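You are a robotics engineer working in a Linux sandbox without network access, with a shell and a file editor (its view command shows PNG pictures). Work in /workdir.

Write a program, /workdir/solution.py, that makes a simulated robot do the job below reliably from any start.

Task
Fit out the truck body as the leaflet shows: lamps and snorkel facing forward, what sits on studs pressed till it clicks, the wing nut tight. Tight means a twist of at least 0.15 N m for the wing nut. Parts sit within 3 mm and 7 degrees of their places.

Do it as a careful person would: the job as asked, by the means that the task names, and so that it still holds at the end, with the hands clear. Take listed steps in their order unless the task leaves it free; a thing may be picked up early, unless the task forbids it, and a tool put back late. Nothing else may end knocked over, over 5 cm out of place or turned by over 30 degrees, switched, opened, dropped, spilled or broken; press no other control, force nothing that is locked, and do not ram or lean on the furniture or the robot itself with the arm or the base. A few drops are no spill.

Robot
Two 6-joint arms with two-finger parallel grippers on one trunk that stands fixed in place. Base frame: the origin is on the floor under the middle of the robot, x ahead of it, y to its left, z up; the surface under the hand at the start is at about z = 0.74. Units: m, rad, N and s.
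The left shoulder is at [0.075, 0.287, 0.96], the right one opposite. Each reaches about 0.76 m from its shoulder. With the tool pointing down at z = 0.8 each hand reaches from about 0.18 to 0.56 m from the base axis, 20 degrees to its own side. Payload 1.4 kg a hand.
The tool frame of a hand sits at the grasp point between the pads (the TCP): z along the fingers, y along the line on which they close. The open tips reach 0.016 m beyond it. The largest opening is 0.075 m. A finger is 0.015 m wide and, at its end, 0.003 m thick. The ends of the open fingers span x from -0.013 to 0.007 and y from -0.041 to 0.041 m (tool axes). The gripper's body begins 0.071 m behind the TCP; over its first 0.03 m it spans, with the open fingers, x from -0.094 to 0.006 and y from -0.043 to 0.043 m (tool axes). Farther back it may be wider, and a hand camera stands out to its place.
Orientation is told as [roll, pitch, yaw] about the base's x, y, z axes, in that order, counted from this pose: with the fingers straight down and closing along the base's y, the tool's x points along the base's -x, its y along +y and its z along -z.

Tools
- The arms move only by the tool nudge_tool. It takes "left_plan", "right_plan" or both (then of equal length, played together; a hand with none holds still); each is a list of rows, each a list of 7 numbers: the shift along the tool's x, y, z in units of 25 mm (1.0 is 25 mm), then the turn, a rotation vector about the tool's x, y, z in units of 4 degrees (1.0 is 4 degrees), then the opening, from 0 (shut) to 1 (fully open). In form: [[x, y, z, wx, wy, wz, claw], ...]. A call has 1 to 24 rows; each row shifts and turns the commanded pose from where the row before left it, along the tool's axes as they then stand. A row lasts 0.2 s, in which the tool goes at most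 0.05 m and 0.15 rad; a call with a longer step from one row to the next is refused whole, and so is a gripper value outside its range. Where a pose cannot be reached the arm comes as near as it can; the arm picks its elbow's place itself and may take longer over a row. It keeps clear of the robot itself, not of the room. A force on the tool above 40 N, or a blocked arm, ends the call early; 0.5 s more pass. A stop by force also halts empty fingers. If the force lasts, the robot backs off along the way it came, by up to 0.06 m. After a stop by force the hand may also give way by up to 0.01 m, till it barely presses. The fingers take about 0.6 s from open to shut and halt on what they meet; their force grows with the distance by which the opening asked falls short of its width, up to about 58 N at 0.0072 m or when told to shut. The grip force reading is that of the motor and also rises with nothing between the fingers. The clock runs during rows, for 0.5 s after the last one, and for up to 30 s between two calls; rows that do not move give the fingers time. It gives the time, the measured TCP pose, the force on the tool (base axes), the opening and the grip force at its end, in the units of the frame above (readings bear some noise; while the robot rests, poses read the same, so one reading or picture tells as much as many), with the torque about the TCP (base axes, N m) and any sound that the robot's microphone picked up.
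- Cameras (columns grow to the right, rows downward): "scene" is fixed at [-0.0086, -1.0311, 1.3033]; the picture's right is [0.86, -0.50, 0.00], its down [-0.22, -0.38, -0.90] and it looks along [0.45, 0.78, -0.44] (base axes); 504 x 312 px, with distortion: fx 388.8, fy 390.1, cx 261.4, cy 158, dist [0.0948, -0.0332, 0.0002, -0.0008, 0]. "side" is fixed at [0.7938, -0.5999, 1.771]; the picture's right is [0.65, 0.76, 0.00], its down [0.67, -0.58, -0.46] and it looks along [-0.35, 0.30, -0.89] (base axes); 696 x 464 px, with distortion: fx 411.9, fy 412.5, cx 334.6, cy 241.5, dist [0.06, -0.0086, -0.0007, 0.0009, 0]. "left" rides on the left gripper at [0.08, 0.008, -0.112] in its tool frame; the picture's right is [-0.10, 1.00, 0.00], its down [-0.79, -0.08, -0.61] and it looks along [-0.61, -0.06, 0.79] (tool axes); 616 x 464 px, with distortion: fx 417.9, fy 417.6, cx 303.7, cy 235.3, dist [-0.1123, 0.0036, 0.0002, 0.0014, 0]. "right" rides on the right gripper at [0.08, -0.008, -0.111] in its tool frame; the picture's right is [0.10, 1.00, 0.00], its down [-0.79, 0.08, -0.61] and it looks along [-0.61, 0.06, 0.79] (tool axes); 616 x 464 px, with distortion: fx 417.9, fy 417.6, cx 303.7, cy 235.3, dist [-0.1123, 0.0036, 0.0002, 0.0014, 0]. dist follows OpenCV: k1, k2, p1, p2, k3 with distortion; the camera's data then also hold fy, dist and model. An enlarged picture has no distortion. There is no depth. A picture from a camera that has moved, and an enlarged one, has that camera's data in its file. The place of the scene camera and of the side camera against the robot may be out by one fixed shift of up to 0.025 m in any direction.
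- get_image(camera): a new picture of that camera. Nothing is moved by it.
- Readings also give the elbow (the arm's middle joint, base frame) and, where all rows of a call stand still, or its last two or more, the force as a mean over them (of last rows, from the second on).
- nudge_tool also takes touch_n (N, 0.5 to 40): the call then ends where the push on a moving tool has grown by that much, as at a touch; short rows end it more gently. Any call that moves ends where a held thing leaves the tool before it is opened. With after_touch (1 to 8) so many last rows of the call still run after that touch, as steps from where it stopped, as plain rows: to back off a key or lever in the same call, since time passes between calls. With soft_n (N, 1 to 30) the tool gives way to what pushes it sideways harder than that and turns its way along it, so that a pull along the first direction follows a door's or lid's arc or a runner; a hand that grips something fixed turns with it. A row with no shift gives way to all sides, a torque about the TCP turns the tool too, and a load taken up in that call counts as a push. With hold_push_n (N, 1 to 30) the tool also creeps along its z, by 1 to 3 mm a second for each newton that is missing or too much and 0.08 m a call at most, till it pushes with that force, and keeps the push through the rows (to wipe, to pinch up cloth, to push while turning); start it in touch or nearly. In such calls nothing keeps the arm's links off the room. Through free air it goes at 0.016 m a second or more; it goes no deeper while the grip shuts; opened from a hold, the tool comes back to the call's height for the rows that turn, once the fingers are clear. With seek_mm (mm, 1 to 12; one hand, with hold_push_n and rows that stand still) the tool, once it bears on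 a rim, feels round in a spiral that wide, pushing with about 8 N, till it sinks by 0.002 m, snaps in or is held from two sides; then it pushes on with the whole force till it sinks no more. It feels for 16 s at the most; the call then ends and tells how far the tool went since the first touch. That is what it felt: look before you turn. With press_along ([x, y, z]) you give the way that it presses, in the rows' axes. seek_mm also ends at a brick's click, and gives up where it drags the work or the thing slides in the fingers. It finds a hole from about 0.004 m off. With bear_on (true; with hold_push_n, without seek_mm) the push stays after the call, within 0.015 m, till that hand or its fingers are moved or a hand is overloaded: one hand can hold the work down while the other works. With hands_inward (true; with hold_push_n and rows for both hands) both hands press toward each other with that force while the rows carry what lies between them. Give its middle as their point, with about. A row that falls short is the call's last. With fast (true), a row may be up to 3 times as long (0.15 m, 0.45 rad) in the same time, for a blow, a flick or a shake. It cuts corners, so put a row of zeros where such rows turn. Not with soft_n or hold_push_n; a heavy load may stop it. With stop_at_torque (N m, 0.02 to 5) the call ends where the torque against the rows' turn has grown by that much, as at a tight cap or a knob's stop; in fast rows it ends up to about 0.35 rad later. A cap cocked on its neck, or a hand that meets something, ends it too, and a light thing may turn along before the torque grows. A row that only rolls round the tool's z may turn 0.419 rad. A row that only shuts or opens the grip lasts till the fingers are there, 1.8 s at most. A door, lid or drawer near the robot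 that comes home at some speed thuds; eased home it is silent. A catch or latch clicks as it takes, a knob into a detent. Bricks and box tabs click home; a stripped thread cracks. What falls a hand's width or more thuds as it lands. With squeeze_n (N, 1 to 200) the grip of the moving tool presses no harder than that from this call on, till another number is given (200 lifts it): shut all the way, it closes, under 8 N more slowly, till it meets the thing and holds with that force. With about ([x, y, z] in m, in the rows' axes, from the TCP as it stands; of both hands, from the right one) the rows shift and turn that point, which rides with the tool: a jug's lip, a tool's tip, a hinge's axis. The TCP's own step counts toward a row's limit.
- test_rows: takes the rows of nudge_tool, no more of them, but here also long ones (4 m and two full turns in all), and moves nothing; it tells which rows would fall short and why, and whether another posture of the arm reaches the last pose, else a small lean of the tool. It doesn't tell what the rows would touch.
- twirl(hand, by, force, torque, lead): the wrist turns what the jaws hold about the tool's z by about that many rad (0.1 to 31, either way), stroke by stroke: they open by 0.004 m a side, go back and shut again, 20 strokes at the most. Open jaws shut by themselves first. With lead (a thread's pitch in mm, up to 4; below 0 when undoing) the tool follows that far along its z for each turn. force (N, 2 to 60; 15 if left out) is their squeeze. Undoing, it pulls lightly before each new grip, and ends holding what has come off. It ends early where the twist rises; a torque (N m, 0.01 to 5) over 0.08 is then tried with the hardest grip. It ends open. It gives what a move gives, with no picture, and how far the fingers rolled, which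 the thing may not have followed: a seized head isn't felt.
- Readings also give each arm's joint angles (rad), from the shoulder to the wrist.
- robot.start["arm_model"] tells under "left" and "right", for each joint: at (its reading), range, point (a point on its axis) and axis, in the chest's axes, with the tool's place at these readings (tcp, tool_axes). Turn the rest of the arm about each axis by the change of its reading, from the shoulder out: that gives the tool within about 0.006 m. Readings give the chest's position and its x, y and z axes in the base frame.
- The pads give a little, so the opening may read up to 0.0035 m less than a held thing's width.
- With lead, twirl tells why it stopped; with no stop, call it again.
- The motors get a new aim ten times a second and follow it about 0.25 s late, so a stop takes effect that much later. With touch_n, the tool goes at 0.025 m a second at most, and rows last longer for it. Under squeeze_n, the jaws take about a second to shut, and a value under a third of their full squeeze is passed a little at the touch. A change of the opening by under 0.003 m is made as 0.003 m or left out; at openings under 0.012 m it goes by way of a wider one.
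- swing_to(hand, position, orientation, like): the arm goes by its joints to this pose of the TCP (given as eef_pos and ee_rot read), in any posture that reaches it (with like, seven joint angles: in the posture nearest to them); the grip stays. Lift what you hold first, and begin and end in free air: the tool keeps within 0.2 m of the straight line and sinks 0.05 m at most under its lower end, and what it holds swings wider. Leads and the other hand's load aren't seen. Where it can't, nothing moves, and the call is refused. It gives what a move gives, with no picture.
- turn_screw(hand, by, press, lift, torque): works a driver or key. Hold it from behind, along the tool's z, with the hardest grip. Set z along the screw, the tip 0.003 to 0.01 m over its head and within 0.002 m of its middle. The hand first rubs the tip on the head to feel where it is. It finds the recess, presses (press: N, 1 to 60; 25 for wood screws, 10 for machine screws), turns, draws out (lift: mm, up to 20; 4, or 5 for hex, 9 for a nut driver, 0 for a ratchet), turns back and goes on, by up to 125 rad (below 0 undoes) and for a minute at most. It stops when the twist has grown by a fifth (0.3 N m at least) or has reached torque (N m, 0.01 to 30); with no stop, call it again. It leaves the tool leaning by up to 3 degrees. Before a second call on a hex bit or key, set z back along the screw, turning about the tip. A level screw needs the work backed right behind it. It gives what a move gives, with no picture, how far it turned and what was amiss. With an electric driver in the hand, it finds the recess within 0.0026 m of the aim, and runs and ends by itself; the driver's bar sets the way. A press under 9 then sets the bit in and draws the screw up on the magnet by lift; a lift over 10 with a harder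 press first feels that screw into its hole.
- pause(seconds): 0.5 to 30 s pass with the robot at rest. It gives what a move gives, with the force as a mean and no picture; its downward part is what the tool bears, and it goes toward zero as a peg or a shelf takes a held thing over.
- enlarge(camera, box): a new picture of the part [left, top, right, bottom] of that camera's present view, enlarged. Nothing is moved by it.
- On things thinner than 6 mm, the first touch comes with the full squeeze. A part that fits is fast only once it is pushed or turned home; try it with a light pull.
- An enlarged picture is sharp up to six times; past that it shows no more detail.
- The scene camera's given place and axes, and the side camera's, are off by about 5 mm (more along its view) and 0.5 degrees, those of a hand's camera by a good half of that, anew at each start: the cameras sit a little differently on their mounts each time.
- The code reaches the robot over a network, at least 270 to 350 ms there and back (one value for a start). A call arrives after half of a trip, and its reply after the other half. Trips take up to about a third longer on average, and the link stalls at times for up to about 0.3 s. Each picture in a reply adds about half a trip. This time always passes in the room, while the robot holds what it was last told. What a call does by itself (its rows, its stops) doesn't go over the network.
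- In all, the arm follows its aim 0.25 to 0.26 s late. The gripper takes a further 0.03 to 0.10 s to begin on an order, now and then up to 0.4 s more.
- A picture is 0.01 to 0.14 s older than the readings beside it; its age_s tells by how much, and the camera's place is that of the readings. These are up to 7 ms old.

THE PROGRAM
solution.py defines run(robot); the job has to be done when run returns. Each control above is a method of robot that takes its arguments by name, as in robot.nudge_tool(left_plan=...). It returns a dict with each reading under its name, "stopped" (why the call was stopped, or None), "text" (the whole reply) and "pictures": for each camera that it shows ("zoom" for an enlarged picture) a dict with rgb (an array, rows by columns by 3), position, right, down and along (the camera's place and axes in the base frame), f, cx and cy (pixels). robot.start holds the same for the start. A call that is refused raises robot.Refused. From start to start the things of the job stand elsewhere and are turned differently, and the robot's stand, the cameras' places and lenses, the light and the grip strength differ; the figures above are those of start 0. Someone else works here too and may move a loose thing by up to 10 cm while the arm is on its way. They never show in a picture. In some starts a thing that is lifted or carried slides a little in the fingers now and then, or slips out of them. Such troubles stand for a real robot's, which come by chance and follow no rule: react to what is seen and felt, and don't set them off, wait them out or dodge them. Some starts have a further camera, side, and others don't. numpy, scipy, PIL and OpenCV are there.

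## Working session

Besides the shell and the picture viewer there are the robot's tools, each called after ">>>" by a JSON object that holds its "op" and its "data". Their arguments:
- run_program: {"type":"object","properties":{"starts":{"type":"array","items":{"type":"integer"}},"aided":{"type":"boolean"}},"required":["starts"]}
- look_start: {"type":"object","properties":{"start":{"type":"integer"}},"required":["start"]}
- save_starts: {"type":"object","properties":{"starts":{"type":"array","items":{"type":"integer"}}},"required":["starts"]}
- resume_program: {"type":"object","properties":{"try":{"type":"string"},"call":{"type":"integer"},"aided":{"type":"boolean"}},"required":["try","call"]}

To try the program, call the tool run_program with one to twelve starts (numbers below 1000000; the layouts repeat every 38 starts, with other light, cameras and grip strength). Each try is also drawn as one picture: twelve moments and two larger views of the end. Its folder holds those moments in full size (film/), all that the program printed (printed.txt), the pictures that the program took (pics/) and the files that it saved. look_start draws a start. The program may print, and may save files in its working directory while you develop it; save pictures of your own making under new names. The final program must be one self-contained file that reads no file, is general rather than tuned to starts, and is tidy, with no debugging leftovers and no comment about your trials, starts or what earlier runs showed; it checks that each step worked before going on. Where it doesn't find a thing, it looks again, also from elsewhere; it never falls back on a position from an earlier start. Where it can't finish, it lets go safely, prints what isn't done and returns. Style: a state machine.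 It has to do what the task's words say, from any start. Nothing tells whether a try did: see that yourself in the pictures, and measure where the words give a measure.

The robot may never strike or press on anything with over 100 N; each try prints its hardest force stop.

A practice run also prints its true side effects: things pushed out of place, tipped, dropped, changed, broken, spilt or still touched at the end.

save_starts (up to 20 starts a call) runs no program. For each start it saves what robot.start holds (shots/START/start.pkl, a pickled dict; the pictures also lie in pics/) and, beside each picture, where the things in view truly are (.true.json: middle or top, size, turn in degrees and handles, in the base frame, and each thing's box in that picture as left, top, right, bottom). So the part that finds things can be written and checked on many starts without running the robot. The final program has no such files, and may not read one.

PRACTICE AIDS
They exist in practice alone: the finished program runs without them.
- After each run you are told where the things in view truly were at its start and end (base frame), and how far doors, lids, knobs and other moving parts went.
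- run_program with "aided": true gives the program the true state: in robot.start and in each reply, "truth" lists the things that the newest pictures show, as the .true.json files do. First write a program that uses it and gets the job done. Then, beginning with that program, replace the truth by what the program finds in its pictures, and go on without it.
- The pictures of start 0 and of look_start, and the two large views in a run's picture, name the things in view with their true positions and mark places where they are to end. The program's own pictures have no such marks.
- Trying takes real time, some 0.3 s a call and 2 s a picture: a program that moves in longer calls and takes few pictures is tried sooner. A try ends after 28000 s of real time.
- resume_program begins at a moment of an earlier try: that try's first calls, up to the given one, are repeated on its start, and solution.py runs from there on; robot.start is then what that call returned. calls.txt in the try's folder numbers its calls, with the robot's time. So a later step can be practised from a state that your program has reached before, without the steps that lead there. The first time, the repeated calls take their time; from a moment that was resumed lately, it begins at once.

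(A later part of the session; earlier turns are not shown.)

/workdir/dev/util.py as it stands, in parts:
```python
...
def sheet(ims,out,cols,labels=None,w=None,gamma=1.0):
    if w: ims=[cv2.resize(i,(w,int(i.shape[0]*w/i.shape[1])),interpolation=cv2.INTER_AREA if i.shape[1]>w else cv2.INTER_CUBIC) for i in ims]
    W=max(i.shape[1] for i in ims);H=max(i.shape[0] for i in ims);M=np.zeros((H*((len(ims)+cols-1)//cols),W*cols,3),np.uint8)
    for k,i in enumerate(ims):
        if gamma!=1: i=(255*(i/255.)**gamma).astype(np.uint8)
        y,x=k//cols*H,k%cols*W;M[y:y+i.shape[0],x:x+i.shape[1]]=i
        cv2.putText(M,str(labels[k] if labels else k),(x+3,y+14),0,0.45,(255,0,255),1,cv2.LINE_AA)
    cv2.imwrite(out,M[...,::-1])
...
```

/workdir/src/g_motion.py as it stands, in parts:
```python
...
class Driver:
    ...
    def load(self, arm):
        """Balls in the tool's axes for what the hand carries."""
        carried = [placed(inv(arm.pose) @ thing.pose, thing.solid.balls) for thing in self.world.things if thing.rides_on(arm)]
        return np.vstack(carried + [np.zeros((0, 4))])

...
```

```bash
cd /workdir; cat src/g_motion.py src/h_survey.py
```

```text
# ---------------------------------------------------------------- moving the soft arms

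FRICTION = np.array([0.007, 0.023, 0.015, 0.014, 0.014, 0.013])  # how far each joint trails its aim
LEVERS = np.array([0.45, 0.45, 0.4, 0.24, 0.17, 0.08])           # about how far it is from the fingertips
SUBSETS = np.array(list(itertools.product((0, 1), repeat=6)))


class Trouble(Exception):
    """A step did not go as planned."""


def yardstick(tool, points, upright=1.0, tilt=0.012):
    """Rows that turn a small step of the tool into the lengths by which it misses at some points."""
    rotation, rows = tool[:3, :3], []
    for point in points:
        rows.append(np.diag([1, 1, upright]) @ np.c_[rotation, -skew(point - tool[:3, 3]) @ rotation] / np.sqrt(len(points)))
    return np.vstack(rows + [np.c_[np.zeros((3, 3)), tilt * rotation]])


class Driver:
    """Carries out motions, keeping the world up to date."""

    def __init__(self, robot, world):
        self.robot, self.world, self.reply = robot, world, robot.start

    def call(self, control, **arguments):
        try:
            self.reply = getattr(self.robot, control)(**arguments)
        except self.robot.Refused as refusal:
            raise Trouble(f'{control} was refused: {refusal}')
        self.world.note(self.reply)
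        trace(self, control, arguments)  # dev
        return self.reply

    def picture(self, camera, around=None, radius=0.0):
        """A view from a camera, enlarged about a point if one is given; None if that point is not in its picture."""
        if around is None:
            return camera.view(self.robot.get_image(camera=camera.name)['pictures'][camera.name])
        point = carry(inv(camera.pose), around)
        centre = camera.pixels(point)
        if point[2] < 0.03 or (centre < 0).any() or (centre > camera.size).any():
            return None
        half = camera.size / 2 * np.clip(2 * radius * camera.lens['f'] / point[2] / camera.size[1], 1 / 6, 1)
        centre = centre.clip(half, camera.size - half)
        box = [float(value) for value in (*(centre - half), *(centre + half))]
        return camera.view(self.robot.enlarge(camera=camera.name, box=box)['pictures']['zoom'])

    def anchor(self, arm):
        """Gives the arm a known aim again. Only in free air."""
        if arm.adrift:
            angles = Rotation.from_matrix(arm.read[:3, :3] @ DOWN).as_euler('xyz')
            arm.aim, arm.ways, arm.adrift = arm.q, np.zeros(6), False
            self.call('swing_to', hand=arm.hand, position=arm.read[:3, 3].tolist(), orientation=angles.tolist())

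    def play(self, arm, aims, **options):
        """Sends the joints' aims as rows, one for every 0.2 s. False if the arm was stopped on the way."""
        rows = []
        for aim in aims:
            whole = step_of(inv(forward(arm.hand, arm.aim)) @ forward(arm.hand, aim))
            between = forward(arm.hand, np.linspace(arm.aim, aim, 2 + int(max(norm(whole[:3]) / 0.04, norm(whole[3:]) / 0.12))))
            rows += [np.r_[step_of(inv(a) @ b) / np.repeat((0.025, 4 * DEG), 3), arm.opening / OPEN] for a, b in zip(between, between[1:])]
            arm.aim = aim
        for first in range(0, len(rows), 24):
            if self.call('nudge_tool', **{arm.hand + '_plan': np.array(rows[first:first + 24]).tolist()}, **options)['stopped']:
                arm.aim, arm.ways, arm.adrift = arm.q, np.zeros(6), True
                return False
        return True

    def grip(self, arm, opening):
        rows = 1 + int(abs(opening - arm.width) / 0.025)
        arm.opening = min(opening, OPEN)
        self.play(arm, [arm.aim] * (rows + 1))

    def follow(self, arm, postures, pace=0.025, push=np.zeros(6)):
        """Goes through postures, halting at each, with the aims far enough ahead to overcome the friction."""
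        aims, at, ways = [], arm.q, arm.ways
        for q in postures:
            moving = np.abs(q - at) > 0.002
            ways = np.where(moving, np.sign(q - at), ways)
            count = 2 + int(1.3 * np.abs((q - at) * np.maximum(LEVERS, 0.2)).max() / pace)
            eased = (1 - np.cos(np.pi * np.r_[np.arange(1, count + 1) / count, 1])) / 2
            aims += [at + share * (q - at) + ways * FRICTION + push for share in eased]
            at = q
        arm.ways = ways
        if not self.play(arm, aims):
            raise Trouble(f'the {arm.hand} arm was stopped')

    def glide(self, arm, *tools, pace=0.012, push=np.zeros(6)):
        """Takes the tool along straight lines through some poses."""
        aims, at, q, ways = [], arm.pose, arm.q, arm.ways
        for tool in tools:
            step = np.r_[tool[:3, 3] - at[:3, 3], vector_of(tool[:3, :3] @ at[:3, :3].T)]
            count = 2 + int(1.3 * max(norm(step[:3]), 0.2 * norm(step[3:])) / pace)
            eased = (1 - np.cos(np.pi * np.r_[np.arange(1, count + 1) / count, 1])) / 2
            postures, margins = arm.posture(displaced(at, eased[:, None] * step))
            if margins[-1] < -0.03:
                raise Trouble(f'the {arm.hand} arm cannot reach that far')
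            for posture in postures:
                ways = np.where(np.abs(posture - q) > 0.0003, np.sign(posture - q), ways)
                aims.append(posture + ways * FRICTION + push)
                q = posture
            at = tool
        arm.ways = ways
        if not self.play(arm, aims):
            raise Trouble(f'the {arm.hand} arm was stopped')

    def trim(self, arm, goal, rows, rows_count=2):
        """One small step toward a tool pose, by only those joints that are worth moving. False if none is."""
        wanted = rows @ step_of(inv(arm.pose) @ goal)
        slopes = rows @ jacobian(arm.hand, arm.q)
        sizes, used = norm(slopes, axis=0), slopes * SUBSETS[:, None]
        normal = np.swapaxes(used, 1, 2) @ used + np.diag((0.07 * sizes) ** 2 + 1e-9)
        steps = np.linalg.solve(normal, (wanted @ used)[..., None])[..., 0]
        scatter = SUBSETS * np.where(np.sign(steps) == arm.ways, 0.0006, 0.0015) + 0.07 * np.abs(steps)
        step = steps[(((steps @ slopes.T - wanted) ** 2).sum(1) + ((scatter * sizes) ** 2).sum(1)).argmin()]
        if not step.any():
            return False
        ways, lags = np.sign(step), arm.aim - arm.q
        fresh = 0.85 * ways * FRICTION + 0.4 * (lags - arm.ways * FRICTION).clip(-0.01, 0.01) * (arm.ways != 0)
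        start = arm.q + np.where((ways == arm.ways) | (ways == 0), lags, fresh)
        arm.ways = np.where(ways == 0, arm.ways, ways)
        if not self.play(arm, [start + share * step for share in np.r_[np.arange(1, rows_count + 1) / rows_count, 1]]):
            raise Trouble(f'the {arm.hand} arm was stopped')
        return True

    def settle(self, arm, goal, points, within, upright=1.0, tilt=0.012, tries=8):
        """Trims till some points of the tool are near enough to where they belong, and tells how near they are."""
        for attempt in range(tries + 1):
            rows = yardstick(arm.pose, points, upright, tilt)
            miss = norm(rows @ step_of(inv(arm.pose) @ goal))
            if miss < within or attempt == tries or not self.trim(arm, goal, rows):
                log('  settled', attempt, miss / MM)  # dev
                return miss

    def offsets(self, arm, force, point, torque=np.zeros(3)):
        """How far the joints' aims must lead for the tool to put a force and a torque on something at a point."""
        tool = arm.pose
        wrench = np.r_[force @ tool[:3, :3], (torque + np.cross(point - tool[:3, 3], force)) @ tool[:3, :3]]
        return jacobian(arm.hand, arm.q).T @ wrench / STIFFNESS

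    # -------- ways through free air

    def load(self, arm):
        """Balls in the tool's axes for what the hand carries."""
        carried = [placed(inv(arm.pose) @ thing.pose, thing.solid.balls) for thing in self.world.things if thing.rides_on(arm)]
        return np.vstack(carried + [np.zeros((0, 4))])

    def room(self, arm, postures, balls, obstacles, others=True):
        """The clearance of the tool's balls and of the arm's links in each of a stack of postures."""
        body, links = placed(arm.tool(postures), balls), link_balls(arm.hand, postures)
        least = np.minimum(clearance(body, obstacles), clearance(links, obstacles[:-1]))
        for other in self.world.arms.values():
            if others and other is not arm:
                mine, theirs = np.concatenate([body[:, ::5], links], 1), other.balls()[::-2]
                apart = cdist(mine[..., :3].reshape(-1, 3), theirs[:, :3]) - theirs[:, 3]
                least = np.minimum(least, (apart.min(1).reshape(mine.shape[:2]) - mine[..., 3]).min(1) - 0.03)
        return least

    def route(self, arm, goal):
        """Postures that lead to a goal posture through free air, the hand's load kept level if it is loose; or None."""
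        balls, obstacles = np.vstack([hand_balls(max(arm.width, arm.opening)), self.load(arm)]), self.world.obstacles(arm)
        ends = np.array([arm.q, goal])
        tight = self.room(arm, ends, balls, obstacles)
        random = np.random.default_rng(0)
        tools = np.repeat(arm.tool(ends), 40, 0)
        inward = (SHOULDERS[arm.hand] - tools[:, :3, 3]) * (1, 1, 0)
        tools[:, :3, 3] += random.uniform(0.02, 0.22, (80, 1)) * Z + random.uniform(-0.15, 0.5, (80, 1)) * inward + random.normal(0, 0.02, (80, 3))
        lifted = backward(arm.hand, tools)[0]
        mixed = ends[0] + random.uniform(0, 1, (60, 1)) * (ends[1] - ends[0]) + random.normal((0, -0.35, -0.1, 0, 0, 0), 0.3, (60, 6))
        nodes = np.vstack([lifted, mixed]).clip(LOWEST + 0.06, HIGHEST - 0.06)
        nodes = np.vstack([ends, nodes[self.room(arm, nodes, balls, obstacles) > 0.03]])
        lengths = cdist(nodes * LEVERS, nodes * LEVERS) + 0.06
        up = arm.pose[2, :3] if any(thing.parent is arm.held for thing in self.world.things if arm.held) else None
        checked = set()
        for _ in range(250):
            before = dijkstra(lengths, indices=0, return_predecessors=True)[1]
            if before[1] < 0:
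                return None
            way = [1]
            while way[0]:
                way.insert(0, before[way[0]])
            fresh = [pair for pair in zip(way, way[1:]) if pair not in checked]
            if not fresh:
                return nodes[way[1:]]
            a, b = fresh[0]
            line = np.linspace(nodes[a], nodes[b], 3 + int(lengths[a, b] / 0.012))
            needed = np.minimum((0.7 * tight.clip(None, 0.04) - 0.001 + 0.25 * cdist(line * LEVERS, ends * LEVERS)).min(1), 0.022)
            tipped = up is not None and (arm.tool(line)[:, 2, :3] @ up).min() < np.cos(9 * DEG)
            if tipped or (self.room(arm, line, balls, obstacles) < needed).any():
                lengths[a, b] = lengths[b, a] = 0
            checked.add((a, b))
        return None

    def parking(self, arm):
        return np.array([np.sign(SHOULDERS[arm.hand][1]) * 0.9, -0.2, 1.6, 1.2, np.pi / 2, 0])

    def travel(self, arm, goal):
        """Takes an arm to a posture, with the other one out of its way."""
        other = next(one for one in self.world.arms.values() if one is not arm)
        alone = self.room(arm, goal[None], PALM_BALLS, [(KINDS['stand'].solid, shift(-Z))])[0] > 0.035
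        way = self.route(arm, goal) if alone else None
        if way is None and norm(other.q - self.parking(other)) > 0.2:
            self.anchor(other)
            aside = self.route(other, self.parking(other))
            if aside is not None:
                self.follow(other, aside)
            way = self.route(arm, goal)
        if way is None:
            raise Trouble(f'no free way for the {arm.hand} arm')
        self.anchor(arm)
        self.follow(arm, way, 0.03 if arm.held is None else 0.022)


# ---------------------------------------------------------------- finding things

# paints by which things are noticed: the kinds that show each, how high it lies (mm), and its least and most area (mm2)
SIGNS = {
    'orange': (('board',), 19, 900, 4500), 'green': (('case',), 20, 600, 4500), 'blue': (('water can',), 25, 200, 2600),
    'teal': (('cooler',), 15, 100, 2600), 'yellow': (('lamp',), 14, 70, 420), 'brass': (('nut',), 7, 50, 520),
    'red': (('fuel can', 'winch', 'extinguisher'), 20, 50, 2600), 'white': (('tyre', 'cooler'), 33, 700, 2600),
    'black': (('rack', 'tyre', 'snorkel'), 12, 400, 30000), 'wood': (('pallet',), 6, 500, 7000), 'steel': (('bull bar',), 10, 1500, 16000),
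}
WORKSPACE = np.array([(0.14, -0.85), (0.86, 0.75)])


def resting(solid, rotation, spot, height=TABLE_Z):
    """The pose in which a solid lies on a level top with its middle over a spot."""
    return pose(rotation, np.r_[spot[:2] - (rotation @ solid.middle)[:2], height - (solid.corners @ rotation[2]).min()])


def lying_spread(solid, place, position, yaw, tilt=0.3):
    return spread_about(place, carry(place, solid.middle), (position, position, 0.2), (tilt, tilt, yaw))


def coverage(view, scene, index):
    """How much the pixels that a shape of a scene would cover speak for it: their mean, and their area."""
    shape, place = scene[index]
    corners = view.pixels(carry(place, shape.corners))
    low, high = corners.min(0).clip(0, view.size - 1), corners.max(0).clip(0, view.size - 1)
    pixels = low + (high - low) * (np.indices((36, 36)).reshape(2, -1).T + 0.5) / 36
    _, which, _, paint, _ = cast(scene, view.rays(pixels))
    own = which == index
    if not own.any():
        return 0.0, 0.0
    tones = tone(view.colours(pixels[own]))
    odds = (likeness(tones, paint[own]) + 0.03) / np.maximum(likeness(tones, 0), 0.1)
    return np.log(odds).mean(), own.mean() * (high - low).prod() * (carry(place, shape.middle)[2] / view.focus[0]) ** 2


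def glints(view):
    """Where thin bright or dark streaks without colour lie, as polished tubes make them, filled in."""
    light = view.tones[..., 0]
    round_about = cv2.morphologyEx(light, cv2.MORPH_OPEN, np.ones((11, 11), np.uint8))
    streaks = (light - round_about > 0.2) & (light > PAINT_TONES[0, 0]) & (np.abs(view.tones[..., 1:]).max(-1) < 0.05)
    return cv2.dilate(streaks.astype(np.uint8), np.ones((9, 9), np.uint8)) > 0


class Surveyor:
    """Takes pictures and brings the world up to date with them."""

    def __init__(self, driver):
        self.driver, self.world = driver, driver.world

    def read(self, view, things):
        """Looks for known things in a view, the biggest first, and tells which are there."""
        eye = inv(view.camera.pose @ view.offset)
        sizes = {}
        for thing in things:
            middle = carry(eye, thing.middle)
            size = thing.solid.radius / max(middle[2], 0.02)
            if middle[2] > -thing.solid.radius and view.holds(view.pixels(middle), -1.5 * size * view.focus[0]):
                sizes[thing] = size
        return {thing: self.world.see(view, thing) for thing in sorted(sizes, key=sizes.get, reverse=True)}

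    def look(self, camera, things, around=None, radius=0.0):
        view = self.driver.picture(camera, around, radius)
        if view is None:
            return {}
        if camera.parent is not None and (around is None or radius > 0.06):
            self.world.see_grid(view)
        seen = self.read(view, things)
        snap(self.world, view, things)  # dev
        return seen

    def spots(self, view, paint, height, least, most):
        """Places where a paint shows and nothing known accounts for it."""
        eye = view.camera.pose @ view.offset
        mask = glints(view) if paint == 'steel' else view.like(PAINT_INDEX[paint]) > np.maximum(0.25, view.like(0))
        mask = mask.astype(np.uint8)
        if paint != 'steel':
            mask = cv2.morphologyEx(mask, cv2.MORPH_OPEN, np.ones((3, 3), np.uint8))
        scene = self.world.scene(eye)
        coarse = np.stack(np.meshgrid(np.arange(2, view.size[0], 4), np.arange(2, view.size[1], 4)), -1)
        if not hasattr(view, 'taken') or view.known != len(scene):
            view.known, view.taken = len(scene), (cast(scene, view.rays(coarse.reshape(-1, 2)))[1] >= 0).reshape(coarse.shape[:2])
        taken = cv2.dilate(np.kron(view.taken, np.ones((4, 4))).astype(np.uint8), np.ones((5, 5), np.uint8))
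        mask[:len(taken), :taken.shape[1]] &= 1 - taken[:len(mask), :mask.shape[1]]
        _, _, sizes, centres = cv2.connectedComponentsWithStats(cv2.morphologyEx(mask, cv2.MORPH_CLOSE, np.ones((5, 5), np.uint8)))
        level = inv(eye) @ shift(Z * (TABLE_Z + height * MM))
        points = on_plane(level, view.rays(centres[1:])) + Z * (TABLE_Z + height * MM)
        areas = sizes[1:, 4] * (norm(points - eye[:3, 3], axis=1) / view.focus[0] / MM) ** 2
        good = (areas > least) & (areas < most) & (points[:, :2] > WORKSPACE[0]).all(1) & (points[:, :2] < WORKSPACE[1]).all(1)
        return points[good][np.argsort(-areas[good])]

    def identify(self, view, names, spot, height=TABLE_Z, reach=None):
        """The likeliest of some kinds near a spot: its name, its pose, and how good the likeness is; or None."""
        eye = view.camera.pose @ view.offset
        scene, trials, best = self.world.scene(eye) + [None], [], None
        blur = self.world.spread_between(None, view.camera)
        for name in names:
            kind = KINDS[name]
            step = (15 if kind.solid.radius > 0.04 else 22.5) * DEG
            for rest, yaw in [(rest, yaw) for rest in kind.rests
                              for yaw in np.arange(0, 2 * np.pi / (kind.folds if abs(rest[2, 2]) > 0.9 else 1) - 1e-6, step)]:
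                place = resting(kind.solid, rot_z(yaw) @ rest, spot, height)
                scene[-1] = (kind.solid, inv(eye) @ place)
                spread = lying_spread(kind.solid, place, reach or 3 + 0.17 * kind.solid.radius / MM, 8, kind.wobble)
                guess, score = search(view, scene, len(scene) - 1, spread, effort=0.4)
                trials.append((score, name, guess))
        trials.sort(key=lambda trial: -trial[0])
        for name in names:
            kind = KINDS[name]
            for _, _, guess in [trial for trial in trials if trial[1] == name][:6]:
                scene[-1] = (kind.solid, guess)
                change = adjoint(inv(view.offset @ guess))
                spread = lying_spread(kind.solid, eye @ guess, 4, 6, kind.wobble) + change @ blur @ change.T
                guess = search(view, scene, len(scene) - 1, spread)[0]
                match = Match(view, scene, len(scene) - 1, spread, guess)
                scene[-1] = (kind.solid, match.place)
                likely, area = coverage(view, scene, len(scene) - 1)
                worth = likely * area + 0.01 * (match.quality - 0.35) * match.length
                if match.length > 1.5 * kind.solid.radius and (best is None or worth > best[0]):
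                    best = worth, name, eye @ match.place, match.quality, likely
        log('  identify', view.camera.name, names, spot, best and (best[1], best[0] / MM ** 2, best[3], best[4], carry(best[2], KINDS[best[1]].solid.middle)))  # dev
        return best[1:3] if best and best[3] > 0.45 and best[4] > -0.2 else None

    def enter(self, view, name, place, height=TABLE_Z):
        """Adds a thing that a view shows to the world."""
        kind = KINDS[name]
        rest = max(kind.rests, key=lambda rest: rest[2] @ place[2, :3])
        turn = place[:3, :3] @ rest.T
        place = resting(kind.solid, rot_z(np.arctan2(turn[1, 0] - turn[0, 1], turn[0, 0] + turn[1, 1])) @ rest, carry(place, kind.solid.middle), height)
        thing = Thing(self.world, name, place, lying_spread(kind.solid, place, 2, 2, kind.wobble) if name != 'truck' else lying_spread(kind.solid, place, 30, 3, 0.03))
        self.world.see(view, thing, 0.3)
        return thing

    def find_truck(self, view):
        for spot in self.spots(view, 'tan', 85, 12000, 200000)[:2]:
            found = self.identify(view, ('truck',), spot)
            if found:
                return self.enter(view, *found)

    def find_leaflet(self, view):
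        """The leaflet stands behind the truck; it is known by its dense print on white."""
        light = view.tones[..., 0]
        busy = cv2.blur(np.abs(light - cv2.blur(light, (3, 3))), (7, 7)) > 0.012
        paper = cv2.dilate(((light > PAINT_TONES[0, 0] + 0.1) & (np.abs(view.tones[..., 1:]).max(-1) < 0.05)).astype(np.uint8), np.ones((7, 7)))
        printed = (busy * paper).astype(np.float32)
        across, up = np.mgrid[-1.2:1.21:0.1, -0.14:1.15:0.08].reshape(2, -1)
        points, inside = MM * np.c_[149 * up, 212 * across, 260 * up], (np.abs(across) < 1.01) & (up > 0) & (up < 1)
        eye, random = view.camera.pose @ view.offset, np.random.default_rng(0)
        open_to_view = cv2.resize(1 - view.taken.astype(np.float32), tuple(view.size))
        trials, scale = np.c_[self.world.named('truck')[0].middle[None, :2] + (0.22, 0), 0], np.array([0.08, 0.12, 0.12])
        for _ in range(7):
            trials = (trials[:, None] + scale * random.normal(size=(len(trials), 1500 // len(trials), 3))).reshape(-1, 3)
            places = poses(turns(2, trials[:, 2]), np.c_[trials[:, :2], np.full(len(trials), TABLE_Z)])
            pixels = view.pixels(placed(inv(eye) @ places, np.c_[points, 0 * up])[..., :3]).astype(np.float32)
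            votes = cv2.remap((printed - 0.45) * open_to_view, pixels, None, cv2.INTER_NEAREST)
            scores = votes @ np.where(inside, 1, -0.6) / inside.sum() - 0.1 * trials[:, 2] ** 2
            trials, scale = trials[np.argsort(-scores)[:15]], 0.6 * scale
        log('  leaflet', trials[0], scores.max())  # dev
        if scores.max() > 0.15:
            place = places[scores.argmax()]
            return Thing(self.world, 'leaflet', place, lying_spread(KINDS['leaflet'].solid, place, 8, 2, 0.03))
```

```bash
cd /workdir; cat build.py dev/lib.py dev/devlog.py dev/t5.py dev/util.py layouts.py; ls; ls runs
```

```text
"""python build.py [harness.py] : dev build;  python build.py final : stripped build"""
import sys,glob
text=''.join(open(f).read() for f in sorted(glob.glob('/workdir/src/*.py')))
if sys.argv[1:]==['final']: text=''.join(l for l in text.splitlines(True) if not l.rstrip().endswith('# dev'))
else: text+=open('/workdir/dev/devlog.py').read()+''.join('\n\n'+open('/workdir/dev/'+f).read() for f in sys.argv[1:])
compile(text,'solution.py','exec');open('/workdir/solution.py','w').write(text);print(len(text.splitlines()),'lines')
import glob,sys,pickle,types,time
sys.path.insert(0,'/workdir/dev')
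def source(upto='z'):
    return ''.join(open(f).read() for f in sorted(glob.glob('/workdir/src/*.py')) if f.split('/')[-1][0]<=upto)
for _f in sorted(glob.glob('/workdir/src/*.py')): exec(compile(open(_f).read(),_f,'exec'))
exec(open('/workdir/dev/devlog.py').read())
from util import *
np.set_printoptions(precision=2,suppress=True,linewidth=200)
def overlay(view,scene,idx=None,s=1,gamma=.7):
    im=(255*(view.rgb.clip(0,255)/255)**gamma).astype(np.uint8)
    if s!=1: im=cv2.resize(im,None,fx=s,fy=s,interpolation=cv2.INTER_CUBIC)
    for k in (range(len(scene)) if idx is None else idx):
        o=Outline(view,scene,k,most=500)
        for u in (o.pixels+.5)*s-.5: im[int(round(u[1])),int(round(u[0]))]=(0,255,0) if k%2==0 else (255,0,255)
    return im


# ---- development aids
import pickle, time
UNITS = np.r_[[1e3] * 3, [1 / DEG] * 3]
_LOG = {'file': None, 'trace': [], 't': 0.0, 'calls': 0}


def log(*items):
    def fmt(v):
        if isinstance(v, (float, np.floating)): return f'{v:.2f}'
        if isinstance(v, np.ndarray): return '[' + ' '.join(f'{x:.2f}' if abs(x) < 100 else f'{x:.0f}' for x in v.ravel()) + ']'
        return str(v)
    if _LOG['file'] is None: _LOG['file'] = open('log.txt', 'w', buffering=1)
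    print(f"{_LOG['t']:6.1f}", *map(fmt, items), file=_LOG['file'])


def trace(driver, control, arguments):
    r = driver.reply; _LOG['t'] = r['time_s']
    _LOG['trace'].append({'control': control, 't': r['time_s'], 'hand': arguments.get('hand') or ('left' if 'left_plan' in arguments else 'right'),
                          **{h: (a.q.copy(), a.aim.copy(), a.ways.copy(), a.force.copy(), a.width) for h, a in driver.world.arms.items()}})
    known = ('time_s', 'left', 'right', 'chest', 'stops so far')
    extra = [l for l in r['text'].split('\n') if not l.startswith(known)]
    if extra or r['stopped']: log('  !!', control, r['stopped'], extra)


def snap(world, view, things=None, name=None):
    if not _LOG.get('snap', True): return
    scene = world.scene(view.camera.pose @ view.offset)
    im = (255 * (view.rgb.clip(0, 255) / 255) ** .7).astype(np.uint8)
    for k, t in enumerate(world.things):
        if things is None or t in things:
            for u in Outline(view, scene, k, 300).pixels: im[int(round(u[1])), int(round(u[0]))] = (255, 0, 255) if t.parent in world.arms.values() else (0, 255, 0)
    if name is None:
        _LOG['calls'] += 1; name = f"v{_LOG['calls']:03d}_{int(_LOG['t'])}_{view.camera.name}.jpg"; log('   ->', name)
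    if name: cv2.imwrite(name, im[..., ::-1], [1, 92])
    return im
from lib import *
import os;os.chdir('/workdir/tmp');sys.path.insert(0,'/workdir')
from layouts import truth
ims=[]
for i in map(int,sys.argv[1:]):
    s=pickle.load(open(f'/workdir/shots/{i}/start.pkl','rb'));t0=time.time();log('START',i)
    W=World(s);D=Driver(types.SimpleNamespace(start=s),W);S=Surveyor(D);V={n:c.view(s['pictures'][n]) for n,c in W.cameras.items()}
    for h in HANDS: W.see_fingers(V[h])
    tr=S.find_truck(V['scene'])
    if tr is None: print(i,'no truck');continue
    r=[]
    for h in ('right','left'): r+=[W.see_grid(V[h]),W.see(V[h],tr)]
    r+=[W.see_grid(V['left']),W.see(V['side'],tr)]
    S.spots(V['scene'],'tan',0,0,0);lf=S.find_leaflet(V['scene'])
    t=[t for t in truth(i) if t['name']=='truck body'][0]
    print(i,''.join('N' if x is None else '01'[x] for x in r),(tr.middle[:2]-t['centre'][:2])*1e3,round(vector_of(tr.pose[:3,:3])[2]/DEG-t['yaw'],1),'grid yaw',round(vector_of(W.grid.pose[:3,:3])[2]/DEG,1),lf and step_of(lf.pose)[[0,1,5]],round(time.time()-t0,1),flush=True)
    ims+=[snap(W,V['scene'],None,'')]
sheet(ims,'/workdir/tmp/a.png',5,w=400)
import numpy as np,cv2
def sheet(ims,out,cols,labels=None,w=None,gamma=1.0):
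    if w: ims=[cv2.resize(i,(w,int(i.shape[0]*w/i.shape[1])),interpolation=cv2.INTER_AREA if i.shape[1]>w else cv2.INTER_CUBIC) for i in ims]
    W=max(i.shape[1] for i in ims);H=max(i.shape[0] for i in ims);M=np.zeros((H*((len(ims)+cols-1)//cols),W*cols,3),np.uint8)
    for k,i in enumerate(ims):
        if gamma!=1: i=(255*(i/255.)**gamma).astype(np.uint8)
        y,x=k//cols*H,k%cols*W;M[y:y+i.shape[0],x:x+i.shape[1]]=i
        cv2.putText(M,str(labels[k] if labels else k),(x+3,y+14),0,0.45,(255,0,255),1,cv2.LINE_AA)
    cv2.imwrite(out,M[...,::-1])
def plot(series,xl,yl,title='',size=(330,260),lines=False):
    W,H=size;im=np.full((H,W,3),255,np.uint8);cols=[(200,0,0),(0,0,220),(0,150,0),(220,130,0),(150,0,150),(0,160,160),(90,90,90),(0,0,0)]
    P=lambda x,y:(int((x-xl[0])/(xl[1]-xl[0])*W),int(H-(y-yl[0])/(yl[1]-yl[0])*H))
    for ax,l in enumerate((xl,yl)):
        st=10**np.floor(np.log10((l[1]-l[0])/2));st*=2 if (l[1]-l[0])/st>12 else 1
        for t in np.arange(np.ceil(l[0]/st),l[1]/st)*st:
            a,b=(P(t,yl[0]),P(t,yl[1])) if ax==0 else (P(xl[0],t),P(xl[1],t));cv2.line(im,a,b,(150,)*3 if abs(t)<1e-9 else (228,)*3,1);cv2.putText(im,f'{t:g}',(a[0]+1,a[1]-2),0,.3,(0,0,0),1)
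    for k,(x,y) in enumerate(series):
        pts=[P(a,b) for a,b in zip(x,y) if np.isfinite(a+b)]
        for p in pts: cv2.circle(im,p,2 if not lines else 1,cols[k%8],-1)
        if lines: cv2.polylines(im,[np.array(pts)],False,cols[k%8],1,cv2.LINE_AA)
    cv2.putText(im,title,(40,14),0,.42,(0,0,0),1,cv2.LINE_AA);return im
import json,glob,numpy as np,pickle,cv2
def truth(i):
    th={}
    for f in sorted(glob.glob(f'/workdir/shots/{i}/pics/*.true.json')):
        for t in json.load(open(f))['things']:
            k=(t['name'],tuple(t['centre']))
            if k not in th: th[k]=t
    return list(th.values())
if __name__=='__main__':
    S=200;W,H=270,180
    M=np.full((H*7,W*6,3),255,np.uint8)
    col={'truck body':(100,180,210),'fuel can':(0,0,200),'water can':(200,0,0),'model extinguisher':(200,0,200),'spare tyre':(0,0,0),'roof rack':(60,60,60),'spot lamp':(0,190,190),'recovery board':(0,120,255),'cargo case':(0,130,0),'snorkel':(0,0,0),'winch':(0,0,255),'bull bar':(150,150,150)}
    for i in range(38):
        ox,oy=i%6*W,i//6*H
        P=lambda p:(int(ox+W/2-p[1]*S),int(oy+H-5-p[0]*S))
        cv2.rectangle(M,(ox,oy),(ox+W,oy+H),(0,0,0),1)
        cv2.putText(M,str(i),(ox+3,oy+15),0,0.5,(0,0,0),1)
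        for y in(.3,-.3): cv2.circle(M,P((.06,y)),4,(0,0,0),-1)
        for t in truth(i):
            c=np.array(t['centre'][:2]);a=np.radians(t['yaw']);s=t['size']
            sx,sy=(s[0],s[1]) if t['tilt']<45 else (s[2],s[1])
            u=np.array([np.cos(a),np.sin(a)]);v=np.array([-u[1],u[0]])
            pts=np.array([P(c+u*sx/2*p+v*sy/2*q) for p,q in((1,1),(1,-1),(-1,-1),(-1,1))])
            cv2.polylines(M,[pts],True,col[t['name']],1,cv2.LINE_AA)
            if t['name'] in('truck body','roof rack'): cv2.line(M,P(c),P(c+u*sx/2),col[t['name']],1)
    cv2.imwrite('tmp/a.png',M)
    import collections
    d=collections.defaultdict(list)
    for i in range(38):
        for t in truth(i): d[t['name']].append(t['centre']+[t['yaw'],t['tilt']]+t['size'])
    for k,v in d.items():
        v=np.array(v);print(k,len(v),v.min(0),v.max(0),sorted(set(v[:,4])))
F.pkl
S0.pkl
build.py
dev
dyn0.pkl
dyn7.pkl
fixed1.pkl
fixed13.pkl
fixed21.pkl
grip.pkl
layouts.py
mont.py
pics
runs
shots
solution.py
src
start0
survey0.pkl
tmp
003_start0
004_start5
005_start0
006_start0
007_start1
007_start13
007_start21
008_start0
009_start0
010_start0
010_start7
011_start2
012_start0
012_start5
013_start0
014_start0
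015_start0
```

```bash
cd /workdir; export OMP_NUM_THREADS=1; python - <<'E'
import sys;sys.path.insert(0,'dev')
from util import *
import pickle
ims=[]
for i in (0,6):
    s=pickle.load(open(f'shots/{i}/start.pkl','rb'))
    ims+=[s['pictures'][n]['rgb'] for n in ('scene','side','left','right')]
sheet(ims,'tmp/a.png',4,w=500)
E
python layouts.py >/dev/null; cp tmp/a.png tmp/lay.png; python - <<'E'
import sys;sys.path.insert(0,'/workdir/dev')
from util import *
import pickle
ims=[]
for i in (0,6):
    s=pickle.load(open(f'/workdir/shots/{i}/start.pkl','rb'))
    ims+=[s['pictures'][n]['rgb'] for n in ('scene','side','left','right')]
sheet(ims,'/workdir/tmp/a.png',4,w=500)
E
```

```text
(no output)
```

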